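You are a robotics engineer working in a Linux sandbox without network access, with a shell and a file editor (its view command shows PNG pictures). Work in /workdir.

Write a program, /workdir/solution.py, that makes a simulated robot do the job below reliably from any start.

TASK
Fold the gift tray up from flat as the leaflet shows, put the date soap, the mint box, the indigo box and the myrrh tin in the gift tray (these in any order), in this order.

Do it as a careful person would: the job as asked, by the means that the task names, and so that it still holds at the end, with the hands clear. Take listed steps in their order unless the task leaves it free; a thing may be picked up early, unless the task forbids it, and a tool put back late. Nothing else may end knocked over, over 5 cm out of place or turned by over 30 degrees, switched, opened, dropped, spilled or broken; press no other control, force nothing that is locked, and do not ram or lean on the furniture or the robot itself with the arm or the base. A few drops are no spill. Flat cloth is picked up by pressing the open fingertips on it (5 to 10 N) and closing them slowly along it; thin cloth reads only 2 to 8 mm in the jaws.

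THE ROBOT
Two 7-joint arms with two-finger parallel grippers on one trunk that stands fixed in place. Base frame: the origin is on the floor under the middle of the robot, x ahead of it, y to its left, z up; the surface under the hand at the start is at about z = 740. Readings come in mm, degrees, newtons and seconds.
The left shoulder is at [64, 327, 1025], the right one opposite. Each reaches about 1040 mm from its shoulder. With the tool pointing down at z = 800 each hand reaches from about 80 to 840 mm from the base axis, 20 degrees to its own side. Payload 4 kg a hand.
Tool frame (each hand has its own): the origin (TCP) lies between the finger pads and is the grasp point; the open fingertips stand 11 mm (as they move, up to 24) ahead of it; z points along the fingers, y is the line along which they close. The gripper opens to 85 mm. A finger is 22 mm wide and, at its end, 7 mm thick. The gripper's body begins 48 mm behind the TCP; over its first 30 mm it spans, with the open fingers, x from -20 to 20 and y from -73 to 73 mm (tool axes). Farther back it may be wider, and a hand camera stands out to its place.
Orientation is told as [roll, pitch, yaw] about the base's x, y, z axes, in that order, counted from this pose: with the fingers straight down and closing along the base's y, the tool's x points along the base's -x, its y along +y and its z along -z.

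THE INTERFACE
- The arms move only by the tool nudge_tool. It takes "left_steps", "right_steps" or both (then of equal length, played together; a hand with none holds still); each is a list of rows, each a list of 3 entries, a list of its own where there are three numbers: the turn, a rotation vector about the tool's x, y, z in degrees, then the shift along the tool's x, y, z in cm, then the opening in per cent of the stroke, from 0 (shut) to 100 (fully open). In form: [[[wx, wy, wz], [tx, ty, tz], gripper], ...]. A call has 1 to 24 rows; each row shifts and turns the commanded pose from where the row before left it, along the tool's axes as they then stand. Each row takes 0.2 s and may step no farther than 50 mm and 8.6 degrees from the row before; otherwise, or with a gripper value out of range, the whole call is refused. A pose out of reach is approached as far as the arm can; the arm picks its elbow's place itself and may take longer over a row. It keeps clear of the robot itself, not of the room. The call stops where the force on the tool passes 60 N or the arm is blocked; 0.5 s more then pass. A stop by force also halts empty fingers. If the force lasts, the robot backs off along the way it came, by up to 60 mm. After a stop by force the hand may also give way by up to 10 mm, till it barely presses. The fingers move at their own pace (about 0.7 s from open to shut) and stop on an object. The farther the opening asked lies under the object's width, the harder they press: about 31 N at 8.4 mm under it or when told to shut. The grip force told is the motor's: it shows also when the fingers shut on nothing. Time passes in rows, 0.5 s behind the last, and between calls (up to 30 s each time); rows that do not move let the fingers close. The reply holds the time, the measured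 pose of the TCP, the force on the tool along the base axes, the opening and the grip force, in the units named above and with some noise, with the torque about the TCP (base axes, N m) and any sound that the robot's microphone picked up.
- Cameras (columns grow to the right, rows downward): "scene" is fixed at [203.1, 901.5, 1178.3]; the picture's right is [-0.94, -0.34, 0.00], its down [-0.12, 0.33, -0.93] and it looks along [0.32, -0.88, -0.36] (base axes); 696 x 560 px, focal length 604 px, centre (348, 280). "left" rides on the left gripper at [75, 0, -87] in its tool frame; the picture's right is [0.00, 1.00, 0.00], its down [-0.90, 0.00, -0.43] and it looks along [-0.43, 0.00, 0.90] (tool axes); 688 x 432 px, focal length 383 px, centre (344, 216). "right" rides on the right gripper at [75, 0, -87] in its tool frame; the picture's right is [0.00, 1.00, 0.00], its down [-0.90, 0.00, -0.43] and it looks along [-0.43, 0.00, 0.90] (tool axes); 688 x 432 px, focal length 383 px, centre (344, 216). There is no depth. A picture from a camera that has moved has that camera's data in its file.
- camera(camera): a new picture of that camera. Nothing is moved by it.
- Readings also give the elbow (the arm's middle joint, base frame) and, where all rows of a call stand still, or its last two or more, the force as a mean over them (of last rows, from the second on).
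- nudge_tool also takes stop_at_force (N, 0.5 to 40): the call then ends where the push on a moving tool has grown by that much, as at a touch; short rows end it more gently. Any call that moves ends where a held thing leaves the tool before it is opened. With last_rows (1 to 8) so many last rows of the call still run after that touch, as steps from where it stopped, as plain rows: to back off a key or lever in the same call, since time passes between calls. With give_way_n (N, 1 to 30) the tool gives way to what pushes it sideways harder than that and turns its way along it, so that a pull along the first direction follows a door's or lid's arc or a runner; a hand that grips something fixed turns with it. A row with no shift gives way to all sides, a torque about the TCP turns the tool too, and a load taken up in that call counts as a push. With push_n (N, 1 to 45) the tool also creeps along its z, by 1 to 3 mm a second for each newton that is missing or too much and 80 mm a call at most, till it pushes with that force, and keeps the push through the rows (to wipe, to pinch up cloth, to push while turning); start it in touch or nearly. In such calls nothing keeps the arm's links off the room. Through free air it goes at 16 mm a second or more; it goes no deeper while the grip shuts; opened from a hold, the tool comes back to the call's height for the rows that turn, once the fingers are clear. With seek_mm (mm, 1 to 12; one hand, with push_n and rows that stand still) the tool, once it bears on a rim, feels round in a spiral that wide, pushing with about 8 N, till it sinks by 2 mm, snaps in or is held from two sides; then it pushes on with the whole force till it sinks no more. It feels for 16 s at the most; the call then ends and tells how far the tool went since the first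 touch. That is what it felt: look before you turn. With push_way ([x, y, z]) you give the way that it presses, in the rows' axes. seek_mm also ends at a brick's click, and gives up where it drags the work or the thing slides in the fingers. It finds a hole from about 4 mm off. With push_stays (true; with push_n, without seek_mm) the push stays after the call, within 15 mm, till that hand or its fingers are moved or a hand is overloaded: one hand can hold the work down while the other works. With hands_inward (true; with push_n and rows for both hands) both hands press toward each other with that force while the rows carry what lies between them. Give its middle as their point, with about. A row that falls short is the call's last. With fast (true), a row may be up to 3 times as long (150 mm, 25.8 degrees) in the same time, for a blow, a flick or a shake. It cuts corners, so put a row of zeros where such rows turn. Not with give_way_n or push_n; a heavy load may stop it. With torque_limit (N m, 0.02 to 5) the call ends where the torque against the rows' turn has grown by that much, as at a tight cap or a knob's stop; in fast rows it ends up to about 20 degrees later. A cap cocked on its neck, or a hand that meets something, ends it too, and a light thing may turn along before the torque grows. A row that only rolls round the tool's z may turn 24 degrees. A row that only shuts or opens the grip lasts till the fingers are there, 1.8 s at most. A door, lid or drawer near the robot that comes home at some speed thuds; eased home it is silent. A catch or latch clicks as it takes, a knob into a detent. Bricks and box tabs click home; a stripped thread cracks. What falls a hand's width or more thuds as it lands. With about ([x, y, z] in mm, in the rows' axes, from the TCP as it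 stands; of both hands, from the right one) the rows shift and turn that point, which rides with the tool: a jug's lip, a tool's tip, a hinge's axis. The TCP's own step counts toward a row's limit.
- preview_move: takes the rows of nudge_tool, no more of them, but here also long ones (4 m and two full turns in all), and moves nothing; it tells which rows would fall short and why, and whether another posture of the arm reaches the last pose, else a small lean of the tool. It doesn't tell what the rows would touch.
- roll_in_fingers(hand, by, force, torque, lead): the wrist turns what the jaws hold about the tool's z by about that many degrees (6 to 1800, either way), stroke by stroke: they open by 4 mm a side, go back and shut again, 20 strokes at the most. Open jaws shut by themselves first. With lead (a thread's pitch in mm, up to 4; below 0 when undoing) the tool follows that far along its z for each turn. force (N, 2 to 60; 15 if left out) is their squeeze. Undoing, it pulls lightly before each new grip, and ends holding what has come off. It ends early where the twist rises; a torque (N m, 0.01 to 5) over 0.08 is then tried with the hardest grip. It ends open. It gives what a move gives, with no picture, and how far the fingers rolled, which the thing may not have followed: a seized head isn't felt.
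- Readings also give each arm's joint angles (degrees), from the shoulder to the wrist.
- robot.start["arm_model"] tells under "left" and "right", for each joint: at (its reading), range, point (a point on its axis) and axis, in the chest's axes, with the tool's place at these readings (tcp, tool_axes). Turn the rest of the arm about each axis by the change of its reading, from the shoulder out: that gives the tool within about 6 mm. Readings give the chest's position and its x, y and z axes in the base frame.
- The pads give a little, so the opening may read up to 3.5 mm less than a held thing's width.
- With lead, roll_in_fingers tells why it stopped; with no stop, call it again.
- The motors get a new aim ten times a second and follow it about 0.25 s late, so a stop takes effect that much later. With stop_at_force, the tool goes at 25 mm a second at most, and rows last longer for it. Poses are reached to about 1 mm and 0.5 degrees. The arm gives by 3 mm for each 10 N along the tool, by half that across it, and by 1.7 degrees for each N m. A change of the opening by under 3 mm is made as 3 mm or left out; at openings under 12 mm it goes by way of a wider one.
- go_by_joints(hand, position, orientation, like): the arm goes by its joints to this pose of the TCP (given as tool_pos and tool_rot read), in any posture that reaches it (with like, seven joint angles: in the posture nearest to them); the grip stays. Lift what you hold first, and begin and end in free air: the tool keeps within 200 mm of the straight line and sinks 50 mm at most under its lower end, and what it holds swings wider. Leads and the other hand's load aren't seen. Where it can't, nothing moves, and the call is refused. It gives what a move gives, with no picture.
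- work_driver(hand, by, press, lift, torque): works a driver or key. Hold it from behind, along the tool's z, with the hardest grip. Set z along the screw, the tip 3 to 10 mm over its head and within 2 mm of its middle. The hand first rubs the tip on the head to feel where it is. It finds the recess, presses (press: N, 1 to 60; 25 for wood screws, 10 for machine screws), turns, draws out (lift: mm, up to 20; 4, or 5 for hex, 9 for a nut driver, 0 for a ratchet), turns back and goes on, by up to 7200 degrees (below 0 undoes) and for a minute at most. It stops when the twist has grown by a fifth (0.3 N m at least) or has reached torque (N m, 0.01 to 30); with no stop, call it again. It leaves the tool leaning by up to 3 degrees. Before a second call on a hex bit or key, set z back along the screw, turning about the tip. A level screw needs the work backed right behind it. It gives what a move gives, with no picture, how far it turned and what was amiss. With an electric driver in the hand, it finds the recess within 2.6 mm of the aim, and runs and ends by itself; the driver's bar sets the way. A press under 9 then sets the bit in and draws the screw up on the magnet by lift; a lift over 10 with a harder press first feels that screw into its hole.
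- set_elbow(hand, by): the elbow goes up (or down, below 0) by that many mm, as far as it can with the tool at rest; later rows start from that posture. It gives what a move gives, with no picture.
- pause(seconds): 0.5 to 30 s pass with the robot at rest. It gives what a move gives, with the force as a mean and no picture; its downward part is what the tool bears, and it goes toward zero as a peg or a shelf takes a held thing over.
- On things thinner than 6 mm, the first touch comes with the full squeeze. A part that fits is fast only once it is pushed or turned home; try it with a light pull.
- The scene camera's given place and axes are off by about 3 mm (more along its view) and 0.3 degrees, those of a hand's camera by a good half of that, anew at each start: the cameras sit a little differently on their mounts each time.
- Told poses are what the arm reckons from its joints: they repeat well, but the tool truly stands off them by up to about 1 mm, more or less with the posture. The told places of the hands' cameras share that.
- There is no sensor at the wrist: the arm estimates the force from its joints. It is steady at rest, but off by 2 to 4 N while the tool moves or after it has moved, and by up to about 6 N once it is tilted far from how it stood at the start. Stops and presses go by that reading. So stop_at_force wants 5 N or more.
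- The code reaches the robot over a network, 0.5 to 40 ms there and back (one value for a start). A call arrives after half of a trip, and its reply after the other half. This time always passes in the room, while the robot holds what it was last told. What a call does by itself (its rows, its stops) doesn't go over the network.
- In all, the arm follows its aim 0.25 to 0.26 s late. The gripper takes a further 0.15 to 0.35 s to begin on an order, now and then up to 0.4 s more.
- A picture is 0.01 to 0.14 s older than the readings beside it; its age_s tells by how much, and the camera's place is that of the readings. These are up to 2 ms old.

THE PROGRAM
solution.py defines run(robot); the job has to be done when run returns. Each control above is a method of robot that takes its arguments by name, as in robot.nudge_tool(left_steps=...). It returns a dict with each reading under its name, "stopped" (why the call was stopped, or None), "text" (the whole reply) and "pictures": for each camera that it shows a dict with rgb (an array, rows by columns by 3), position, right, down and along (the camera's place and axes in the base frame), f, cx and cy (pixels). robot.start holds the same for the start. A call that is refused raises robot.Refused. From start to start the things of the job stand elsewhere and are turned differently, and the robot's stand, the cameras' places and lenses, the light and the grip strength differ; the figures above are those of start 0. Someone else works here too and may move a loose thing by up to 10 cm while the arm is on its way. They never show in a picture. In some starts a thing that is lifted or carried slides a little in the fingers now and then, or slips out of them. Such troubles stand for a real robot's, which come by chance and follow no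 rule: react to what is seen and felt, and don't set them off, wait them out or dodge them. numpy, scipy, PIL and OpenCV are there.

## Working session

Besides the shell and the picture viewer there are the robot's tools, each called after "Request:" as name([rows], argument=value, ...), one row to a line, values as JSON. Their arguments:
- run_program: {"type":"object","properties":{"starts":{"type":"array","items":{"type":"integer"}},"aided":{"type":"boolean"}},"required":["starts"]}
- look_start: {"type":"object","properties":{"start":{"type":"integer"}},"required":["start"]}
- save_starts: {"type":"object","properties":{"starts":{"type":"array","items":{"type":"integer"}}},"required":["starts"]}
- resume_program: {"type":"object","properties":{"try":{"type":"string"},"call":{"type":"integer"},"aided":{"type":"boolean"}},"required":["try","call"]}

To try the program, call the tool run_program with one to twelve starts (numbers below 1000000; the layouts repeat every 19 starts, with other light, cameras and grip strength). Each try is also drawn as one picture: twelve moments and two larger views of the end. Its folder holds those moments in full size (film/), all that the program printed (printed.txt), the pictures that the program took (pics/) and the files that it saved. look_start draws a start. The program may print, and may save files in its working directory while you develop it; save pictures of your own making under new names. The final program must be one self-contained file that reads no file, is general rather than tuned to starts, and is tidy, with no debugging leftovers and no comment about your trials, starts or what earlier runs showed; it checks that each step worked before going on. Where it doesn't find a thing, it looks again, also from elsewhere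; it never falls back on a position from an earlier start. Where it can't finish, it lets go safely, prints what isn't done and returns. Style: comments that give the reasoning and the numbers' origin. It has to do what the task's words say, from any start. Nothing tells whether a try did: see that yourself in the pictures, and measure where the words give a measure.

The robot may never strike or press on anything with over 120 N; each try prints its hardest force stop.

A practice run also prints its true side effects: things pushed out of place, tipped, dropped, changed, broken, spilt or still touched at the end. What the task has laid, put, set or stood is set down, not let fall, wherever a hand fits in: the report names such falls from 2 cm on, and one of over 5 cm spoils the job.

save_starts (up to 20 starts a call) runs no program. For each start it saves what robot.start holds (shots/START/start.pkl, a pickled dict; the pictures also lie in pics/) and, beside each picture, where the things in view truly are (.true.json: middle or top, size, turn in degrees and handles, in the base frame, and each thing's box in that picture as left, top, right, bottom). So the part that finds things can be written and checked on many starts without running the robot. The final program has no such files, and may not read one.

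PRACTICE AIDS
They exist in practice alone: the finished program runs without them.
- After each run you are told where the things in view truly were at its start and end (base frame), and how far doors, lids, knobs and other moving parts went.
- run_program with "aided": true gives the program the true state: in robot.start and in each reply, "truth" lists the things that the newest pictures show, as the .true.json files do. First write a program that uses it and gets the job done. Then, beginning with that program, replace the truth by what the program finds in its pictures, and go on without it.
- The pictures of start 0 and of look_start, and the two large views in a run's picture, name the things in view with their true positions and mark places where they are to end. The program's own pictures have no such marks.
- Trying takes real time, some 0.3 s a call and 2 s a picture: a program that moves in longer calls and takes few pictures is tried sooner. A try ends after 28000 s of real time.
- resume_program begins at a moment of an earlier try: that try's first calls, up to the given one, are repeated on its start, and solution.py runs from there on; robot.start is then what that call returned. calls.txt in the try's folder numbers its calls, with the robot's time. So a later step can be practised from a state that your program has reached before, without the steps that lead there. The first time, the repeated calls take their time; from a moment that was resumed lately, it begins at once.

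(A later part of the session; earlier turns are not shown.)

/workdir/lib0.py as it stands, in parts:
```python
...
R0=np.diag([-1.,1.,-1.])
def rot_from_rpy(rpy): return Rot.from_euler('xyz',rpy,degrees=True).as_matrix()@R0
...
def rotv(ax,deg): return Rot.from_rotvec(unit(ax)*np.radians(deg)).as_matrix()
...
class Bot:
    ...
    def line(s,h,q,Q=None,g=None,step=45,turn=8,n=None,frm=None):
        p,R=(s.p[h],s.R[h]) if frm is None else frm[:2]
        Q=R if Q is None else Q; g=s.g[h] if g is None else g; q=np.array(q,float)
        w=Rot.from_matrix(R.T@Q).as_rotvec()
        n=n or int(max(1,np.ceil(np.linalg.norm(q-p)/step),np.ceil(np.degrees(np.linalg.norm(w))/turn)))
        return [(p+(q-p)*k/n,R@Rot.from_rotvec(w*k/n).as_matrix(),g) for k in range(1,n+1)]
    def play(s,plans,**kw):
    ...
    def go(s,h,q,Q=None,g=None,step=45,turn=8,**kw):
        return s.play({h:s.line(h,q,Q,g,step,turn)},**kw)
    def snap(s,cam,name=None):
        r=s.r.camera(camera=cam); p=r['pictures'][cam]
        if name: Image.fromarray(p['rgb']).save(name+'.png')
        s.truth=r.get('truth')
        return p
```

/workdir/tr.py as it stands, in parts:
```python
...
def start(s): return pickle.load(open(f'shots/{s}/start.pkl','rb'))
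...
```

Request:
run_program(starts=[0], aided=true)

```text
start 0: the program ran to its end; ended at 12 s after 13 calls; force stops 0; side effects: none; picture: runs/002_start0/film.png
truly, at the start (base frame, mm): gift tray middle [586.0, 111.0, 741.0], turned -82.0 degrees; date soap middle [629.0, 391.0, 757.0], turned 117.0 degrees; gift tray inside top [590.0, 111.0, 742.0], turned -82.0 degrees; mint box middle [400.0, 361.0, 762.0], turned -174.0 degrees; indigo box middle [532.0, -167.0, 755.0], turned 102.0 degrees; myrrh tin middle [519.0, -281.0, 756.0], turned -143.0 degrees; gift tray right front ear middle [515.0, -33.0, 741.0], turned to 0.0 degrees (shut 90.0, open 0.0); gift tray right inner wall middle [612.0, -76.0, 741.0], turned to 0.0 degrees (shut 90.0, open 0.0); gift tray right wall top middle [608.0, -48.0, 741.0], turned to 0.0 degrees (shut 90.0, open 0.0); gift tray right outer wall middle [604.0, -20.0, 741.0], turned to 0.0 degrees (shut 90.0, open 0.0); gift tray left front ear middle [478.0, 230.0, 741.0], turned to 0.0 degrees (shut 90.0, open 0.0); gift tray left inner wall middle [560.0, 297.0, 741.0], turned to 0.0 degrees (shut 90.0, open 0.0); gift tray left wall top middle [564.0, 270.0, 741.0], turned to 0.0 degrees (shut 90.0, open 0.0); gift tray right back ear middle [694.0, -8.0, 741.0], turned to 0.0 degrees (shut 90.0, open 0.0); gift tray left outer wall middle [568.0, 241.0, 741.0], turned to 0.0 degrees (shut 90.0, open 0.0); gift tray front wall middle [495.0, 98.0, 741.0], turned to 0.0 degrees (shut 90.0, open 0.0)
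truly, at the end (base frame, mm): gift tray middle [586.0, 111.0, 741.0], turned -82.0 degrees; date soap middle [629.0, 391.0, 757.0], turned 117.0 degrees; gift tray inside top [590.0, 111.0, 742.0], turned -82.0 degrees; mint box middle [400.0, 361.0, 762.0], turned -174.0 degrees; indigo box middle [532.0, -167.0, 755.0], turned 102.0 degrees; myrrh tin middle [519.0, -281.0, 756.0], turned -143.0 degrees; gift tray back wall middle [678.0, 123.0, 741.0], turned to 0.0 degrees (shut 90.0, open 0.0); gift tray front wall middle [495.0, 98.0, 741.0], turned to 0.0 degrees (shut 90.0, open 0.0); gift tray right outer wall middle [604.0, -20.0, 741.0], turned to 0.0 degrees (shut 90.0, open 0.0); gift tray left outer wall middle [568.0, 241.0, 741.0], turned to 0.0 degrees (shut 90.0, open 0.0); gift tray right wall top middle [608.0, -48.0, 741.0], turned to -0.0 degrees (shut 90.0, open 0.0); gift tray right back ear middle [694.0, -8.0, 741.0], turned to 0.0 degrees (shut 90.0, open 0.0); gift tray right front ear middle [515.0, -33.0, 741.0], turned to 0.0 degrees (shut 90.0, open 0.0); gift tray left back ear middle [658.0, 255.0, 741.0], turned to 0.0 degrees (shut 90.0, open 0.0); gift tray left front ear middle [478.0, 230.0, 741.0], turned to 0.0 degrees (shut 90.0, open 0.0); gift tray left wall top middle [564.0, 270.0, 741.0], turned to -0.0 degrees (shut 90.0, open 0.0)
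truly, parts that move: gift tray right front ear turns from 90 (shut) to 0 (open) degrees: 0 at the start, 0 to 0 on the way, 0 at the end; gift tray right inner wall turns from 90 (shut) to 0 (open) degrees: 0 at the start, 0 to 0 on the way, 0 at the end; gift tray right wall top turns from 90 (shut) to 0 (open) degrees: 0 at the start, 0 to 0 on the way, -0 at the end; gift tray right outer wall turns from 90 (shut) to 0 (open) degrees: 0 at the start, 0 to 0 on the way, 0 at the end; gift tray left front ear turns from 90 (shut) to 0 (open) degrees: 0 at the start, 0 to 0 on the way, 0 at the end; gift tray left inner wall turns from 90 (shut) to 0 (open) degrees: 0 at the start, 0 to 0 on the way, 0 at the end; gift tray left wall top turns from 90 (shut) to 0 (open) degrees: 0 at the start, 0 to 0 on the way, -0 at the end; gift tray right back ear turns from 90 (shut) to 0 (open) degrees: 0 at the start, 0 to 0 on the way, 0 at the end
ize': [172.0, 106.0], 'yaw': -82.0}, {'name': 'mint box', 'centre': [400.0, 361.0, 762.0], 'size': [52.0, 42.0, 44.0], 'yaw': -174.0, 'tilt': 0, 'foot_top_z': [740.0, 784.0]}, {'name': 'indigo box', 'centre': [532.0, -167.0, 755.0], 'size': [50.0, 40.0, 30.0], 'yaw': 102.0, 'tilt': 0, 'foot_top_z': [740.0, 770.0]}, {'name': 'myrrh tin', 'centre': [519.0, -281.0, 756.0], 'size': [50.0, 50.0, 32.0], 'yaw': -143.0, 'tilt': 0, 'foot_top_z': [740.0, 772.0]}, {'name': 'gift tray right wall top', 'centre': [608.0, -48.0, 741.0], 'moves': 'turns', 'axis': [-0.99, -0.14, 0.0], 'pivot': [608.0, -46.0, 741.0], 'now': 0.0, 'shut_open': [90.0, 0.0]}, {'name': 'gift tray right inner wall', 'centre': [612.0, -76.0, 741.0], 'handles': [[615.0, -93.0, 741.0]], 'moves': 'turns', 'axis': [-0.99, -0.14, 0.0], 'pivot': [609.0, -50.0, 741.0], 'now': 0.0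, 'shut_open': [90.0, 0.0]}, {'name': 'gift tray right outer wall', 'centre': [604.0, -20.0, 741.0], 'moves': 'turns', 'axis': [-0.99, -0.14, 0.0], 'pivot': [601.0, 6.0, 741.0], 'now': 0.0, 'shut_open': [90.0, 0.0]}, {'name': 'gift tray right front ear', 'centre': [515.0, -33.0, 741.0], 'handles': [[522.0, -57.0, 741.0]], 'moves': 'turns', 'axis': [-0.99, -0.14, 0.0], 'pivot': [509.0, -4.0, 741.0], 'now': 0.0, 'shut_open': [90.0, 0.0]}, {'name': 'gift tray right back ear', 'centre': [694.0, -8.0, 741.0], 'handles': [[694.0, -33.0, 741.0]], 'moves': 'turns', 'axis': [-0.99, -0.14, 0.0], 'pivot': [692.0, 21.0, 741.0], 'now': 0.0, 'shut_open': [90.0, 0.0]}, {'name': 'gift tray front wall', 'centre': [495.0, 98.0, 741.0], 'moves': 'turns', 'axis': [-0.14, 0.99, 0.0], 'pivot': [521.0, 102.0, 741.0], 'now': 0.0, 'shut_open': [90.0, 0.0]}, {'name': 'gift tray back wall', 'centre': [678.0, 123.0, 741.0], 'moves': 'turns', 'axis': [0.14, -0.99, 0.0], 'pivot': [652.0, 120.0, 741.0], 'now': 0.0, 'shut_open': [90.0, 0.0]}, {'name': 'gift tray left outer wall', 'centre': [568.0, 241.0, 741.0], 'moves': 'turns', 'axis': [0.99, 0.14, 0.0], 'pivot': [572.0, 216.0, 741.0], 'now': 0.0, 'shut_open': [90.0, 0.0]}, {'name': 'gift tray left front ear', 'centre': [478.0, 230.0, 741.0], 'handles': [[479.0, 255.0, 741.0]], 'moves': 'turns', 'axis': [0.99, 0.14, 0.0], 'pivot': [480.0, 200.0, 741.0], 'now': 0.0, 'shut_open': [90.0, 0.0]}, {'name': 'gift tray left back ear', 'centre': [658.0, 255.0, 741.0], 'handles': [[650.0, 279.0, 741.0]], 'moves': 'turns', 'axis': [0.99, 0.14, 0.0], 'pivot': [664.0, 226.0, 741.0], 'now': 0.0, 'shut_open': [90.0, 0.0]}]
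```

```bash
cd /workdir; ls -R runs/002_start0; cut -c1-400 runs/002_start0/printed.txt; cat runs/002_start0/calls.txt | cut -c1-200
```

```text
runs/002_start0:
calls.txt
film
film.png
pics
printed.txt
solution.py

runs/002_start0/film:
00_0s.png
01_0s.png
02_6s.png
03_6s.png
04_6s.png
05_6s.png
06_7s.png
07_7s.png
08_7s.png
09_7s.png
10_12s.png
11_12s.png

runs/002_start0/pics:
000_left.json
000_left.png
000_right.json
000_right.png
000_scene.json
000_scene.png
003_right.json
003_right.png
005_right.json
005_right.png
008_right.json
008_right.png
010_right.json
010_right.png
011_scene.json
011_scene.png
dict_keys(['stopped', 'text', 'time_s', 'left_tool_pos', 'left_tool_rot', 'left_contact_force', 'left_ft_torque', 'left_opening', 'left_grip_force', 'left_joint angles', 'left_elbow', 'right_tool_pos', 'right_tool_rot', 'right_contact_force', 'right_ft_torque', 'right_opening', 'right_grip_force', 'right_joint angles', 'right_elbow', 'chest position', 'chest axes', 'truth', 'pictures', 'arm_model'
time_s: 1.2
left_tool_pos: [450.0, 400.7, 1100.6]
left_tool_rot: [-0.3, 0.0, 0.1]
left_contact_force: [0.6, -1.5, -0.9]
left_ft_torque: [0.24, 0.13, -0.05]
left_opening: 85.2
left_grip_force: 0.1
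left_joint angles: [118.6, -45.9, 73.2, 85.0, 45.3, 105.3, 143.0]
left_elbow: [211.0, 587.1, 1322.0]
right_tool_pos: [525.5, -137.8, 1027.0]
right_tool_rot: [0.1, -0.1, 0.1]
right_contact_force: [0.6, 0.0, -0.2]
right_ft_torque: [0.01, 0.1, 0.0]
right_opening: 85.2
right_grip_force: 0.1
right_joint angles: [1.3, 32.3, -37.5, 72.7, 19.1, 81.1, 142.9]
right_elbow: [281.0, -332.0, 1383.2]
left joints allow a turn about the tool's z of: [40.0, -360.0]
chest position: [-0.0, -0.0, 1024.8]
chest axes: [[1.0, 0.0001, 0.0], [-0.0001, 1.0, 0.0], [0.0, 0.0, 1.0]]
dict_keys(['stopped', 'text', 'time_s', 'left_tool_pos', 'left_tool_rot', 'left_contact_force', 'left_ft_torque', 'left_opening', 'left_grip_force', 'left_joint angles', 'left_elbow', 'right_tool_pos', 'right_tool_rot', 'right_contact_force', 'right_ft_torque', 'right_opening', 'right_grip_force', 'right_joint angles', 'right_elbow', "left joints allow a turn about the tool's z of", 'chest positio
time_s: 2.9
left_tool_pos: [449.8, 400.3, 1100.3]
left_tool_rot: [0.1, 0.0, 0.1]
left_contact_force: [0.5, -0.5, -0.4]
left_ft_torque: [0.13, 0.03, -0.05]
left_opening: 85.2
left_grip_force: 0.0
left_joint angles: [118.8, -45.7, 73.4, 85.2, 45.4, 105.3, 142.9]
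left_elbow: [211.7, 586.1, 1323.2]
right_tool_pos: [639.5, 79.7, 1010.6]
right_tool_rot: [-0.3, -34.6, -0.1]
right_contact_force: [-0.9, 0.4, 1.3]
right_ft_torque: [-0.08, 0.21, -0.13]
right_opening: 85.2
right_grip_force: 0.2
right_joint angles: [34.5, 42.5, -23.0, 63.7, 48.7, 60.1, 111.7]
right_elbow: [295.8, -175.2, 1336.8]
right joints allow a turn about the tool's z of: [340.0, -70.0]
chest position: [-0.0, -0.0, 1024.8]
chest axes: [[1.0, 0.0, 0.0], [0.0, 1.0, 0.0], [0.0, 0.0, 1.0]]
time_s: 7.1
left_tool_pos: [449.9, 400.4, 1100.3]
left_tool_rot: [0.0, 0.0, 0.1]
left_contact_force: [1.0, -0.2, -0.4]
left_ft_torque: [0.09, 0.12, -0.02]
left_opening: 85.2
left_grip_force: 0.0
left_joint angles: [118.7, -45.8, 73.3, 85.2, 45.4, 105.3, 142.9]
left_elbow: [212.1, 586.0, 1323.0]
right_tool_pos: [590.3, -60.2, 800.0]
right_tool_rot: [0.2, -0.2, 0.0]
right_contact_force: [-0.5, 0.3, 0.5]
right_ft_torque: [-0.06, 0.01, -0.03]
right_opening: 0.0
right_grip_force: 6.4
right_joint angles: [11.1, 56.8, -33.1, 70.7, 31.4, 60.9, 132.9]
right_elbow: [405.0, -268.8, 1258.0]
right joints allow a turn about the tool's z of: [360.0, -50.0]
chest position: [-0.0, -0.0, 1024.8]
chest axes: [[1.0, 0.0, 0.0], [0.0, 1.0, 0.0], [0.0, 0.0, 1.0]]
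STOP stopped in row 9 (right hand): the force on the tool changed by as much as was asked; the commanded pose now lies on the row's line, as far along as the tool got
time_s: 10.9
left_tool_pos: [449.8, 400.4, 1100.3]
left_tool_rot: [0.0, 0.0, 0.1]
left_contact_force: [0.7, -0.5, -0.8]
left_ft_torque: [0.14, 0.1, 0.0]
left_opening: 85.2
left_grip_force: 0.0
left_joint angles: [118.7, -45.8, 73.3, 85.2, 45.4, 105.3, 142.9]
left_elbow: [212.1, 586.0, 1323.0]
right_tool_pos: [589.9, 99.7, 765.8]
right_tool_rot: [-0.1, 0.1, -0.1]
right_contact_force: [-0.9, -0.3, 2.0]
right_ft_torque: [-0.18, -0.15, 0.06]
right_opening: 0.0
right_grip_force: 22.0
right_joint angles: [29.9, 70.7, -31.0, 42.3, 30.7, 72.6, 128.7]
right_elbow: [406.0, -138.0, 1166.9]
right joints allow a turn about the tool's z of: [330.0, -50.0]
chest position: [-0.0, -0.0, 1024.8]
chest axes: [[1.0, 0.0, 0.0], [0.0, 1.0, 0.0], [0.0, 0.0, 1.0]]
stopped in row 9 (right hand): the force on the tool changed by as much as was asked; the commanded pose now lies on the row's line, as far along as the tool got
time_s: 11.8
left_tool_pos: [449.8, 400.3, 1100.3]
left_tool_rot: [0.0, 0.0, 0.1]
left_contact_force: [0.7, -0.4, -0.8]
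left_ft_torque: [0.14, 0.13, 0.02]
left_opening: 85.2
left_grip_force: 0.1
left_joint angles: [118.8, -45.8, 73.3, 85.2, 45.4, 105.3, 142.9]
left_elbow: [212.1, 586.0, 1323.0]
right_tool_pos: [589.9, 100.2, 800.1]
right_tool_rot: [0.0, 0.0, -0.1]
right_contact_force: [0.9, -1.3, -1.1]
right_ft_torque: [0.27, 0.13, 0.09]
right_opening: 0.0
right_grip_force: 25.6
right_joint angles: [30.1, 68.4, -31.4, 40.8, 30.0, 76.1, 129.2]
right_elbow: [400.8, -140.1, 1183.1]
right joints allow a turn about the tool's z of: [330.0, -50.0]
chest position: [-0.0, -0.0, 1024.8]
chest axes: [[1.0, 0.0, 0.0], [0.0, 1.0, 0.0], [0.0, 0.0, 1.0]]
[{'name': 'gift tray', 'centre': [586.0, 111.0, 741.0], 'size': [211.0, 132.0, 2.0], 'yaw': -82.0, 'tilt': 0, 'foot_top_z': [740.0, 742.0]}, {'name': 'date soap', 'centre': [629.0, 391.0, 757.0], 'size': [55.0, 50.0, 34.0], 'yaw': 117.0, 'tilt': 0, 'foot_top_z': [740.0, 774.0]}, {'name': 'gift tray inside', 'top': [590.0, 111.0, 742.0], 'size': [172.0, 106.0], 'yaw': -82.0}, {'name': 'mint box', '
1 1.2 s nudge_tool
2 2.9 s nudge_tool
3 2.9 s camera
4 4.4 s nudge_tool
5 4.4 s camera
6 5.6 s nudge_tool
7 5.6 s camera
8 7.1 s nudge_tool
9 7.1 s camera
10 7.1 s camera
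11 8.7 s nudge_tool
12 10.9 s nudge_tool
13 11.8 s nudge_tool
```

View /workdir/runs/002_start0/film.png

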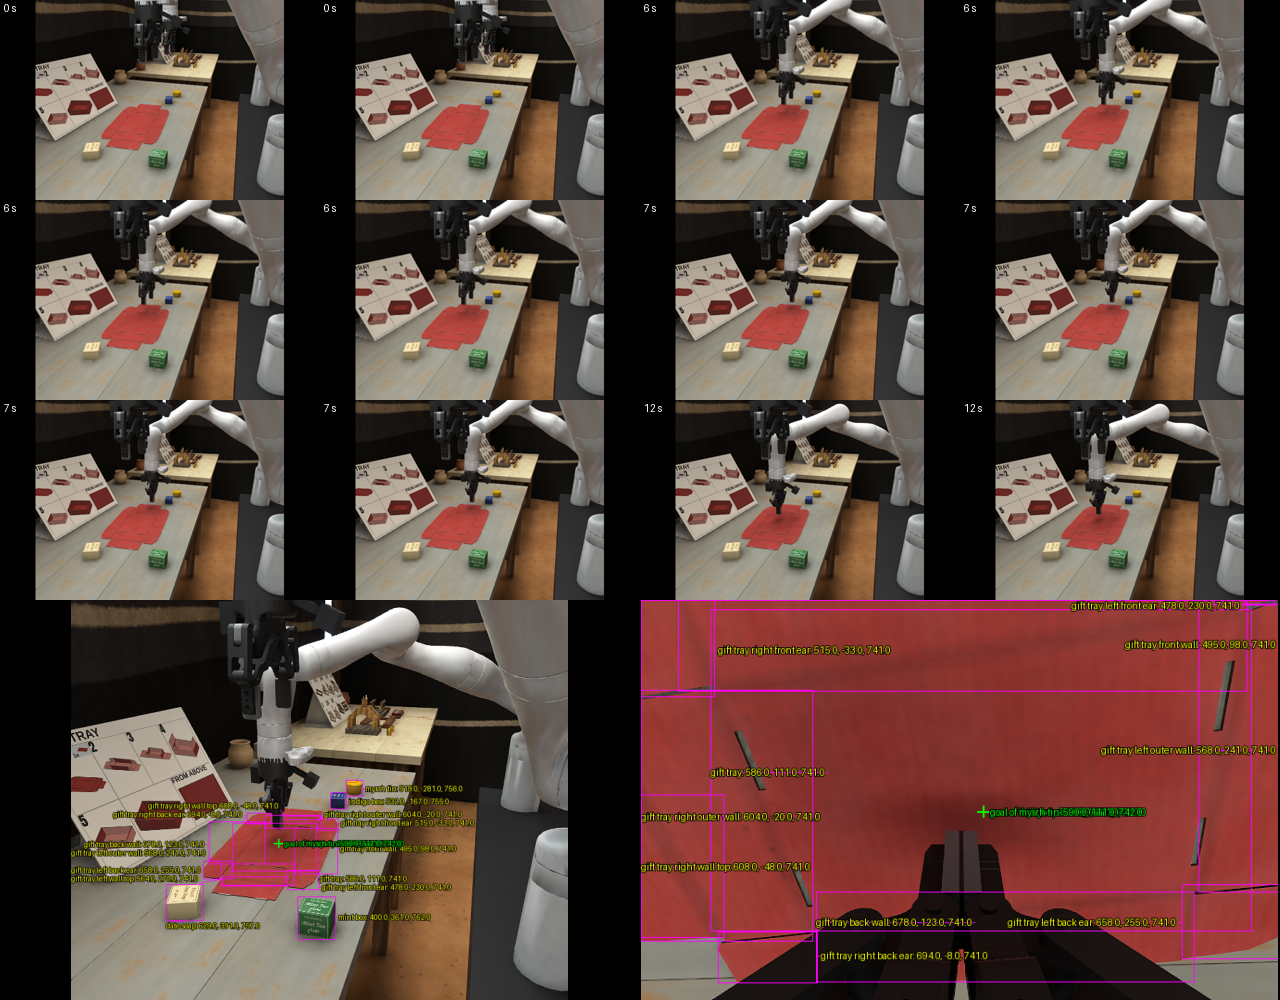

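```bash
cd /workdir; python3 -c "
from PIL import Image
d='runs/002_start0/pics/'
Image.open(d+'003_right.png').rotate(180).resize((1720,1080),Image.LANCZOS).save('/tmp/a.png')
M=Image.new('RGB',(1376,864))
for i,n in enumerate(['005_right','008_right','010_right','011_scene']): M.paste(Image.open(d+n+'.png'),((i%2)*688,(i//2)*432))
M.save('/tmp/b.png')
"
```

```text
(no output)
```

View /tmp/a.png

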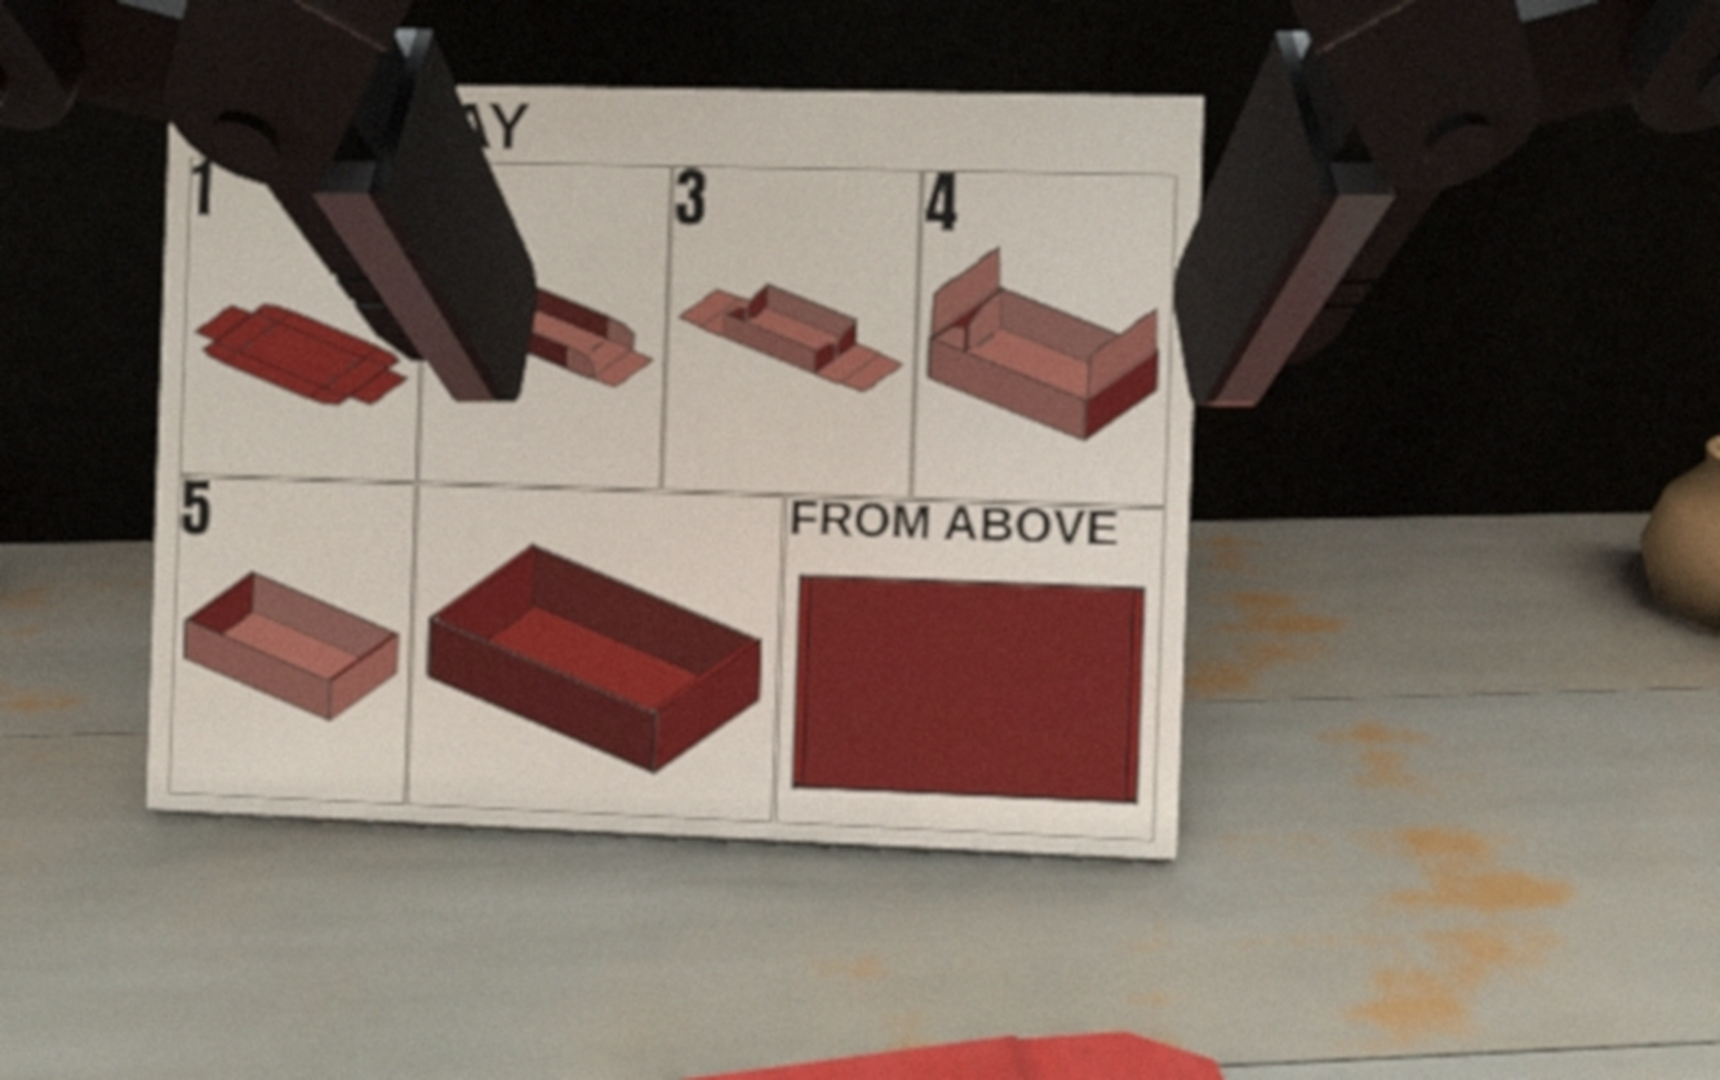

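View /tmp/b.png

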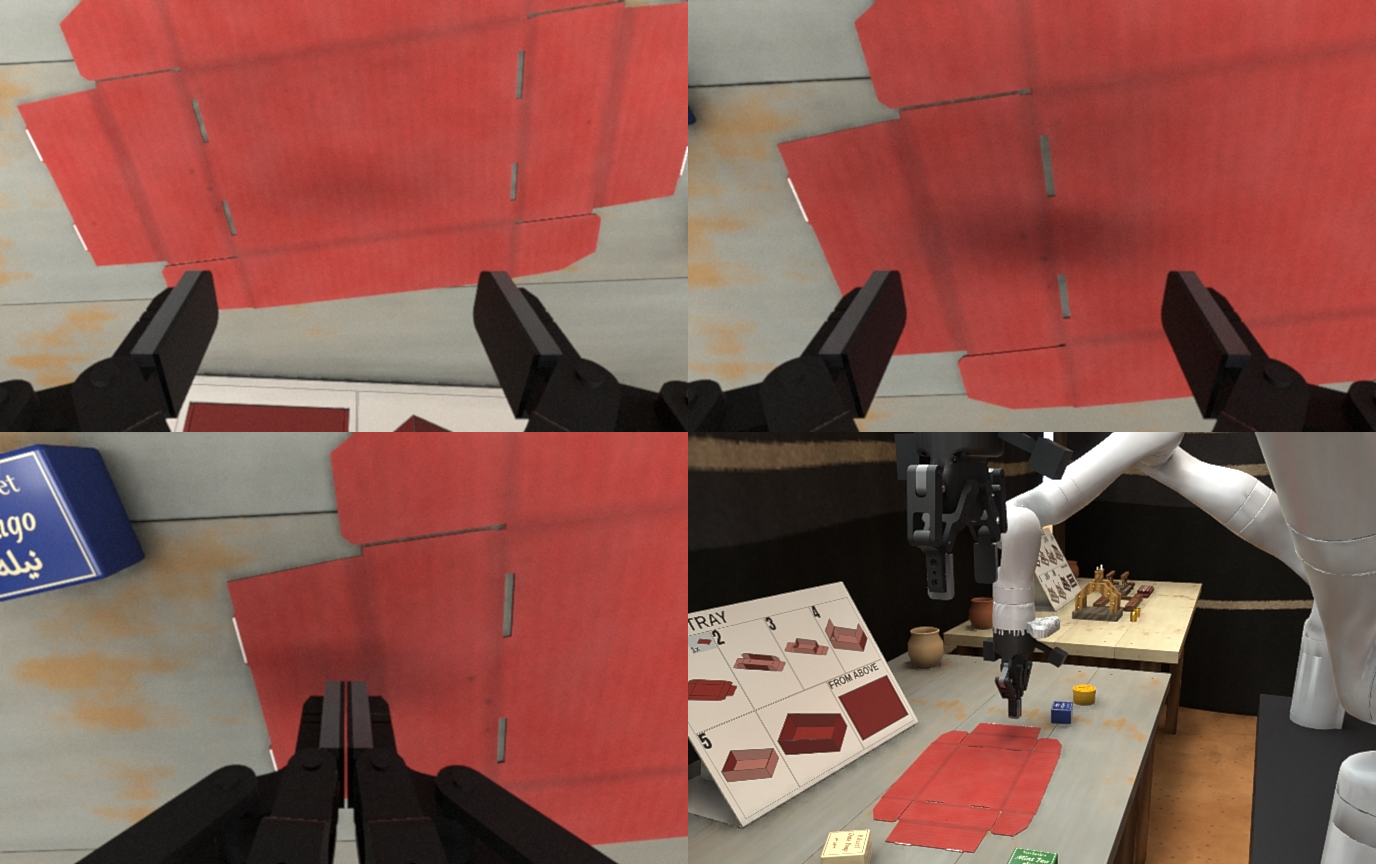

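```bash
cd /workdir; cat > vis0.py <<'E'
import numpy as np, json, cv2
from PIL import Image
def load(path):
    p=json.load(open(path+'.json')); p={k:(np.array(v) if isinstance(v,list) else v) for k,v in p.items()}
    p['rgb']=np.array(Image.open(path+'.png').convert('RGB')); return p
def project(p,X):
    d=np.asarray(X,float)-p['position']; z=d@p['along']
    return np.stack([p['cx']+p['f']*(d@p['right'])/z,p['cy']+p['f']*(d@p['down'])/z],-1)
def rect(p,c,yaw,z,U,V,res=4):
    u=np.array([np.cos(np.radians(yaw)),np.sin(np.radians(yaw)),0]); v=np.array([-u[1],u[0],0])
    a,b=np.meshgrid(np.arange(U[0],U[1],1/res),np.arange(V[0],V[1],1/res))
    X=np.array([c[0],c[1],z])+a[...,None]*u+b[...,None]*v
    m=project(p,X).astype(np.float32)-0.5
    return cv2.remap(p['rgb'],m[...,0],m[...,1],cv2.INTER_CUBIC)
E
python3 -c "
from vis0 import *
p=load('runs/002_start0/pics/005_right')
im=rect(p,(586.3,110.7),-82,741.5,(-230,230),(-130,130),4)
im=np.ascontiguousarray(im)
for u in range(-220,230,20):
    cv2.line(im,((u+230)*4,0),((u+230)*4,12),(255,255,0),1); cv2.putText(im,str(u),((u+230)*4-12,26),0,.4,(255,255,0))
for v in range(-120,130,20):
    cv2.line(im,(0,(v+130)*4),(12,(v+130)*4),(255,255,0),1); cv2.putText(im,str(v),(14,(v+130)*4+4),0,.4,(255,255,0))
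Image.fromarray(im).save('/tmp/a.png')
"
```

```text
(no output)
```

View /tmp/a.png

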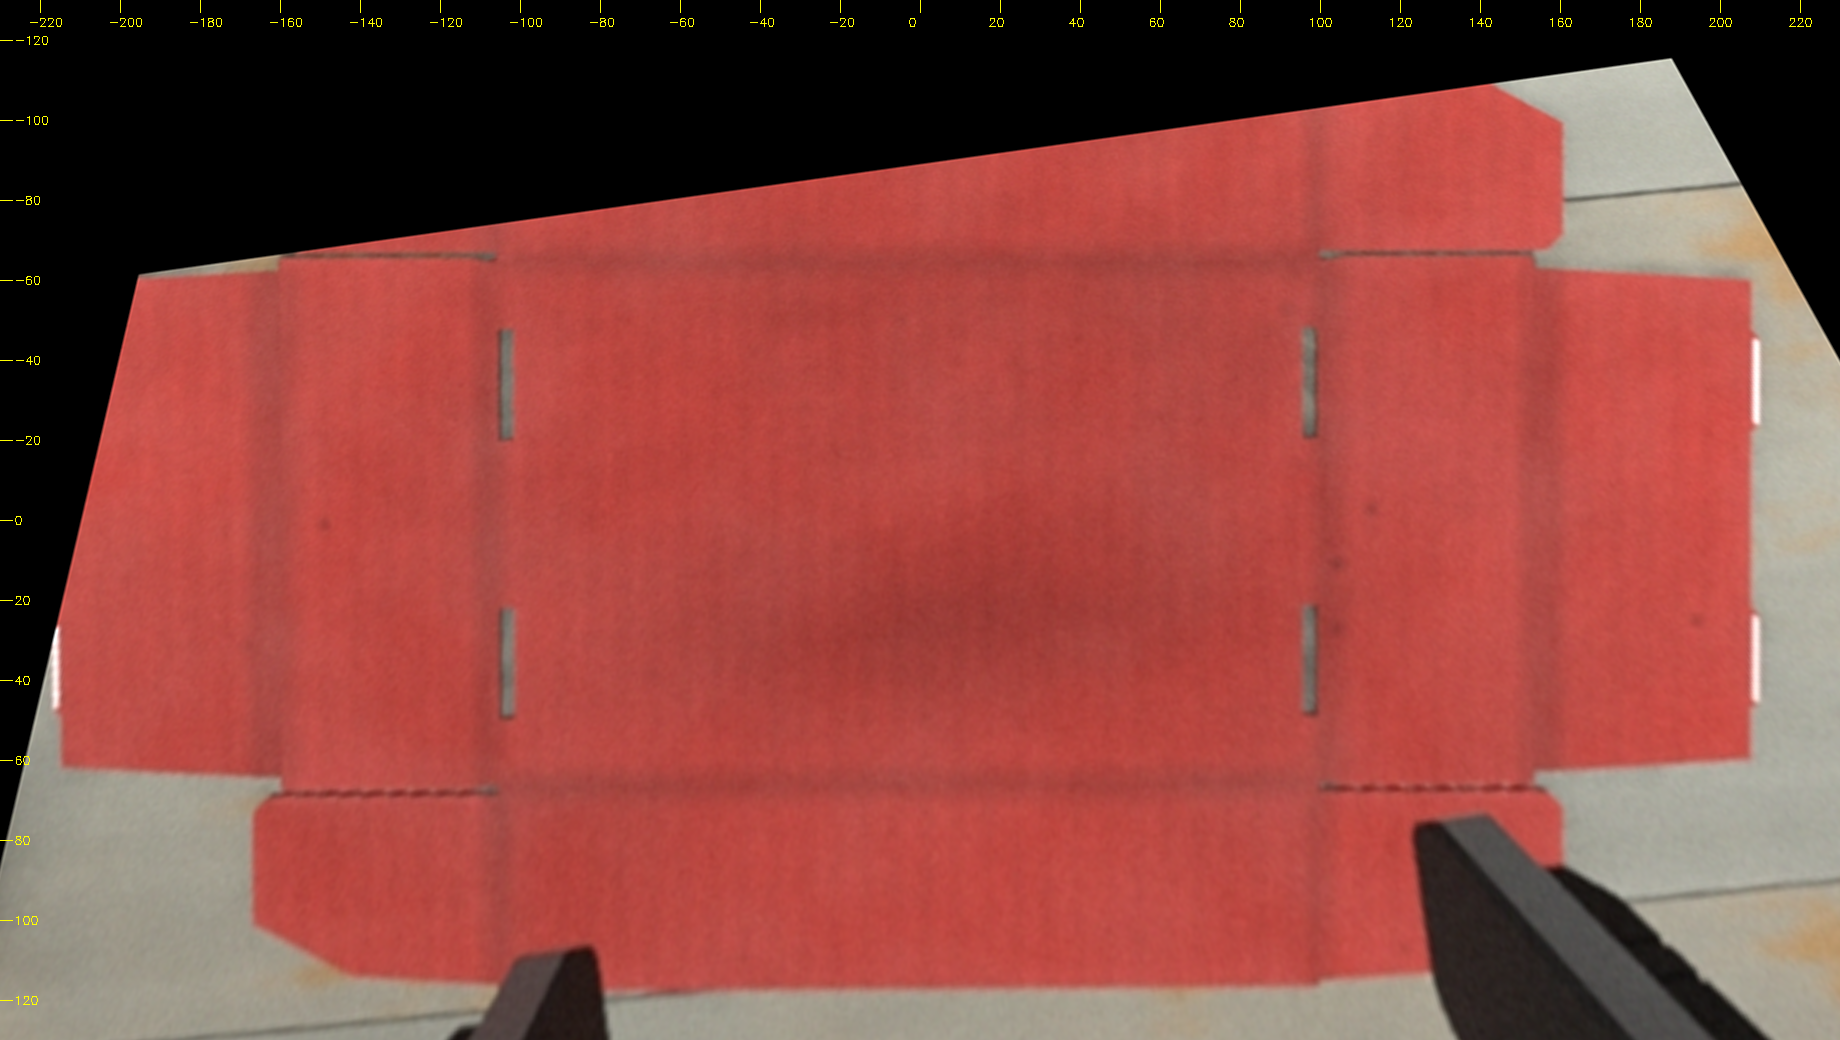

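```bash
cd /workdir; cat > lib1.py <<'E'
def tip_ahead(g):
    w=g*0.85
    return 24.2-(57-np.sqrt(57**2-(w/2-6)**2))
class Tray:
    def __init__(s,c,yaw):
        s.c=np.array([c[0],c[1],740.]); s.yaw=yaw; s.M=rotv([0,0,1],yaw)
    def P(s,a,b,z): return s.c+s.M@np.array([a,b,z],float)
    def inv(s,p): return s.M.T@(np.array(p,float)-s.c)
def tray_truth(tr):
    T={t['name']:t for t in tr}; g=T['gift tray']; yaw=g['yaw']%180-90
    return Tray(g['centre'],yaw)
def ang(b,tag=''):
    tr=b.last.get('truth') or []
    T={t['name']:t for t in tr}
    o=' '.join(f"{''.join(w[0] for w in n.split()[2:])}={t['now']:.0f}" for n,t in sorted(T.items()) if 'now' in t)
    g=T.get('gift tray',{})
    print(tag,'|',o,'|',g.get('centre'),g.get('yaw'),g.get('tilt'),'| F',b.last['left_contact_force'],b.last['right_contact_force'],b.last.get('sound',''))
def pose(T,tip,R,g=0,off=(0,0)):
    Q=T.M@R
    return (T.P(*tip)-Q@np.array([off[0],off[1],tip_ahead(g)]),Q,g)
def to(b,h,ps,step=45,turn=8,**kw): return b.go(h,ps[0],ps[1],ps[2],step,turn,**kw)
def tipnow(b,T,h,g=0):
    R=rot_from_rpy(b.last[h+'_tool_rot']); return T.inv(np.array(b.last[h+'_tool_pos'])+R[:,2]*tip_ahead(g)).round(1)
def still(b,h,n=2,**kw): return b.play({h:[(b.p[h],b.R[h],b.g[h])]*n},**kw)
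E
cat > exp.py <<'E'
def run(robot):
    b=Bot(robot); T=tray_truth(robot.start['truth']); print(T.c,T.yaw)
    RL=rotv([1,0,0],-25)@R0
    print(RL[:,2])
    to(b,'right',pose(T,(-135,-50,150),R0))
    to(b,'left',pose(T,(0,70,40),RL))
    to(b,'left',pose(T,(0,70,-5),RL),step=5,stop_at_force=6); print(tipnow(b,T,'left'))
    r=still(b,'left',5,push_n=20,push_stays=True,push_way=(b.R['left'].T@[0,0,-1]).tolist()); print(r['text'][:300]); ang(b,'hold')
    to(b,'right',pose(T,(-135,-50,20),R0))
    to(b,'right',pose(T,(-135,-50,-5),R0),step=5,stop_at_force=6); print(tipnow(b,T,'right'),T.inv(b.p['right'])); ang(b,'touch')
    z0=tipnow(b,T,'right')[2]+0.3
    b.snap('right')
    for a in (-132,-130,-129,-128,-127.5,-127,-126.5):
        to(b,'right',pose(T,(a,-50,z0),R0)); still(b,'right',3); ang(b,f'{a} {tipnow(b,T,"right")}')
    for th in (3,6,10,15,20,30,40,50,60):
        t=np.radians(th)
        to(b,'right',pose(T,(-66-11-49.5*np.cos(t),-50,z0+49.5*np.sin(t)),R0),step=2); ang(b,f'{th} {tipnow(b,T,"right")}')
        if th in(10,40): b.snap('scene');b.snap('right')
    p=tipnow(b,T,'right')
    to(b,'right',pose(T,(-150,-50,p[2]),R0)); ang(b,'free')
    b.last=robot.pause(seconds=3); ang(b,'later'); b.snap('scene')
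E
cat lib0.py lib1.py exp.py > solution.py
```

```text
(no output)
```

Request:
run_program(starts=[15], aided=true)

```text
start 15: the program ran to its end; ended at 39 s after 37 calls; force stops 0; side effects: gift tray is still touched; picture: runs/003_start15/film.png
truly, at the start (base frame, mm): gift tray middle [559.0, -31.0, 741.0], turned -92.0 degrees; date soap middle [620.0, 257.0, 757.0], turned -129.0 degrees; gift tray inside top [563.0, -31.0, 742.0], turned -92.0 degrees; mint box middle [424.0, 388.0, 762.0], turned -97.0 degrees; indigo box middle [515.0, -325.0, 755.0], turned 132.0 degrees; myrrh tin middle [651.0, -351.0, 756.0], turned -28.0 degrees; gift tray left inner wall middle [565.0, 157.0, 741.0], turned to 0.0 degrees (shut 90.0, open 0.0); gift tray left wall top middle [564.0, 130.0, 741.0], turned to 0.0 degrees (shut 90.0, open 0.0); gift tray right wall top middle [555.0, -191.0, 741.0], turned to 0.0 degrees (shut 90.0, open 0.0); gift tray right inner wall middle [554.0, -219.0, 741.0], turned to 0.0 degrees (shut 90.0, open 0.0); gift tray right front ear middle [465.0, -161.0, 741.0], turned to 0.0 degrees (shut 90.0, open 0.0); gift tray right outer wall middle [555.0, -163.0, 741.0], turned to 0.0 degrees (shut 90.0, open 0.0); gift tray left front ear middle [473.0, 105.0, 741.0], turned to 0.0 degrees (shut 90.0, open 0.0); gift tray left outer wall middle [563.0, 101.0, 741.0], turned to 0.0 degrees (shut 90.0, open 0.0); gift tray right back ear middle [646.0, -166.0, 741.0], turned to 0.0 degrees (shut 90.0, open 0.0); gift tray left back ear middle [654.0, 99.0, 741.0], turned to 0.0 degrees (shut 90.0, open 0.0)
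truly, at the end (base frame, mm): gift tray middle [560.0, -31.0, 741.0], turned -91.0 degrees; date soap middle [620.0, 257.0, 757.0], turned -129.0 degrees; gift tray inside top [564.0, -31.0, 742.0], turned -91.0 degrees; mint box middle [424.0, 388.0, 762.0], turned -97.0 degrees; indigo box middle [515.0, -325.0, 755.0], turned 132.0 degrees; myrrh tin middle [651.0, -351.0, 756.0], turned -28.0 degrees; gift tray left outer wall middle [564.0, 101.0, 741.0], turned to 0.0 degrees (shut 90.0, open 0.0); gift tray left wall top middle [564.0, 129.0, 741.0], turned to -0.0 degrees (shut 90.0, open 0.0); gift tray front wall middle [468.0, -29.0, 741.0], turned to 0.1 degrees (shut 90.0, open 0.0); gift tray left back ear middle [654.0, 99.0, 741.0], turned to 0.0 degrees (shut 90.0, open 0.0); gift tray left front ear middle [473.0, 104.0, 741.0], turned to 0.0 degrees (shut 90.0, open 0.0); gift tray left inner wall middle [565.0, 157.0, 741.0], turned to -0.0 degrees (shut 90.0, open 0.0); gift tray right front ear middle [467.0, -162.0, 741.0], turned to 0.0 degrees (shut 90.0, open 0.0); gift tray back wall middle [653.0, -34.0, 741.0], turned to 0.0 degrees (shut 90.0, open 0.0); gift tray right outer wall middle [557.0, -163.0, 741.0], turned to -0.0 degrees (shut 90.0, open 0.0); gift tray right wall top middle [556.0, -192.0, 741.0], turned to 0.0 degrees (shut 90.0, open 0.0)
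truly, parts that move: gift tray left inner wall turns from 90 (shut) to 0 (open) degrees: 0 at the start, 0 to 0 on the way, -0 at the end; gift tray left wall top turns from 90 (shut) to 0 (open) degrees: 0 at the start, 0 to 0 on the way, -0 at the end; gift tray right wall top turns from 90 (shut) to 0 (open) degrees: 0 at the start, 0 to 0 on the way, 0 at the end; gift tray right inner wall turns from 90 (shut) to 0 (open) degrees: 0 at the start, 0 to 0 on the way, -0 at the end; gift tray right front ear turns from 90 (shut) to 0 (open) degrees: 0 at the start, 0 to 0 on the way, 0 at the end; gift tray right outer wall turns from 90 (shut) to 0 (open) degrees: 0 at the start, 0 to 0 on the way, -0 at the end; gift tray left front ear turns from 90 (shut) to 0 (open) degrees: 0 at the start, 0 to 0 on the way, 0 at the end; gift tray left outer wall turns from 90 (shut) to 0 (open) degrees: 0 at the start, 0 to 0 on the way, 0 at the end
0 rfe=0 row=0 rwt=-0 | [559.0, -31.0, 741.0] -92.0 0 | F [-4.3, 4.6, 19.9] [-0.7, 0.7, 0.5] 
-128 [-127.9  -49.5    0.6] | bw=0 fw=0 lbe=0 lfe=0 liw=-0 low=0 lwt=-0 rfe=0 row=0 rwt=-0 | [559.0, -31.0, 741.0] -92.0 0 | F [-4.2, 4.5, 19.8] [-0.8, 0.9, 0.2] 
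-127.5 [-127.4  -49.6    0. ] | bw=0 fw=0 lbe=0 lfe=0 liw=-0 low=0 lwt=-0 rfe=0 row=0 rwt=-0 | [560.0, -31.0, 741.0] -92.0 0 | F [-4.2, 4.4, 19.5] [-2.9, 0.4, 0.8] 
-127 [-126.8  -49.9    0.5] | bw=0 fw=0 lbe=0 lfe=0 liw=-0 low=0 lwt=-0 rfe=0 row=0 rwt=0 | [560.0, -31.0, 741.0] -91.0 0 | F [-3.9, 3.9, 19.5] [-3.0, 0.9, 0.5] 
-126.5 [-126.7  -49.9    0.5] | bw=0 fw=0 lbe=0 lfe=0 liw=-0 low=0 lwt=-0 rfe=0 row=0 rwt=0 | [560.0, -31.0, 741.0] -91.0 0 | F [-3.7, 3.9, 19.6] [-2.7, 0.6, 0.5] 
3 [-125.5  -49.4    3. ] | bw=0 fw=0 lbe=0 lfe=0 liw=-0 low=0 lwt=-0 rfe=0 row=0 rwt=0 | [560.0, -31.0, 741.0] -91.0 0 | F [-3.8, 3.9, 19.4] [0.5, -0.6, -0.4] 
6 [-125.2  -49.6    6.1] | bw=0 fw=0 lbe=0 lfe=0 liw=-0 low=0 lwt=-0 rfe=0 row=0 rwt=0 | [560.0, -31.0, 741.0] -91.0 0 | F [-3.7, 3.9, 19.7] [1.0, -0.1, 1.0] 
10 [-125.4  -50.2    8.9] | bw=0 fw=0 lbe=0 lfe=0 liw=-0 low=0 lwt=-0 rfe=0 row=0 rwt=0 | [560.0, -31.0, 741.0] -91.0 0 | F [-3.6, 3.9, 19.6] [1.1, 0.6, -0.8] 
15 [-124.2  -50.2   13.3] | bw=0 fw=0 lbe=0 lfe=0 liw=-0 low=0 lwt=-0 rfe=0 row=0 rwt=0 | [560.0, -31.0, 741.0] -91.0 0 | F [-3.5, 3.9, 19.5] [0.7, -0.7, -0.5] 
20 [-122.9  -49.6   17.2] | bw=0 fw=0 lbe=0 lfe=0 liw=-0 low=0 lwt=-0 rfe=0 row=0 rwt=0 | [560.0, -31.0, 741.0] -91.0 0 | F [-3.6, 3.8, 19.5] [-0.1, -0.8, -0.4] 
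30 [-119.7  -49.5   25.8] | bw=0 fw=0 lbe=0 lfe=0 liw=-0 low=0 lwt=-0 rfe=0 row=0 rwt=0 | [560.0, -31.0, 741.0] -91.0 0 | F [-3.5, 3.8, 19.5] [0.5, -0.5, 0.1] 
40 [-114.7  -49.3   32.2] | bw=0 fw=0 lbe=0 lfe=0 liw=-0 low=0 lwt=-0 rfe=0 row=0 rwt=0 | [560.0, -31.0, 741.0] -91.0 0 | F [-3.5, 3.7, 19.5] [-0.3, 0.0, -0.2] 
50 [-108.3  -49.9   38.3] | bw=0 fw=0 lbe=0 lfe=0 liw=-0 low=0 lwt=-0 rfe=0 riw=0 row=0 rwt=0 | [560.0, -31.0, 741.0] -91.0 0 | F [-3.5, 3.4, 19.1] [0.0, 0.2, -0.6] 
60 [-101.6  -49.8   43.6] | bw=0 fw=0 lbe=0 lfe=0 liw=-0 low=0 lwt=-0 rfe=0 riw=0 row=-0 rwt=0 | [560.0, -31.0, 741.0] -91.0 0 | F [-3.7, 3.3, 19.4] [-0.7, -0.5, -0.3] 
free | bw=0 fw=0 lbe=0 lfe=0 liw=-0 low=0 lwt=-0 rfe=0 riw=0 row=-0 rwt=0 | [560.0, -31.0, 741.0] -91.0 0 | F [-3.4, 3.2, 19.2] [1.5, -0.2, 0.4] 
later | bw=0 fw=0 lbe=0 lfe=0 liw=-0 low=0 lwt=-0 rfe=0 riw=-0 row=-0 rwt=0 | [560.0, -31.0, 741.0] -91.0 0 | F [-3.6, 3.2, 19.3] [1.4, -0.5, -0.1]
```

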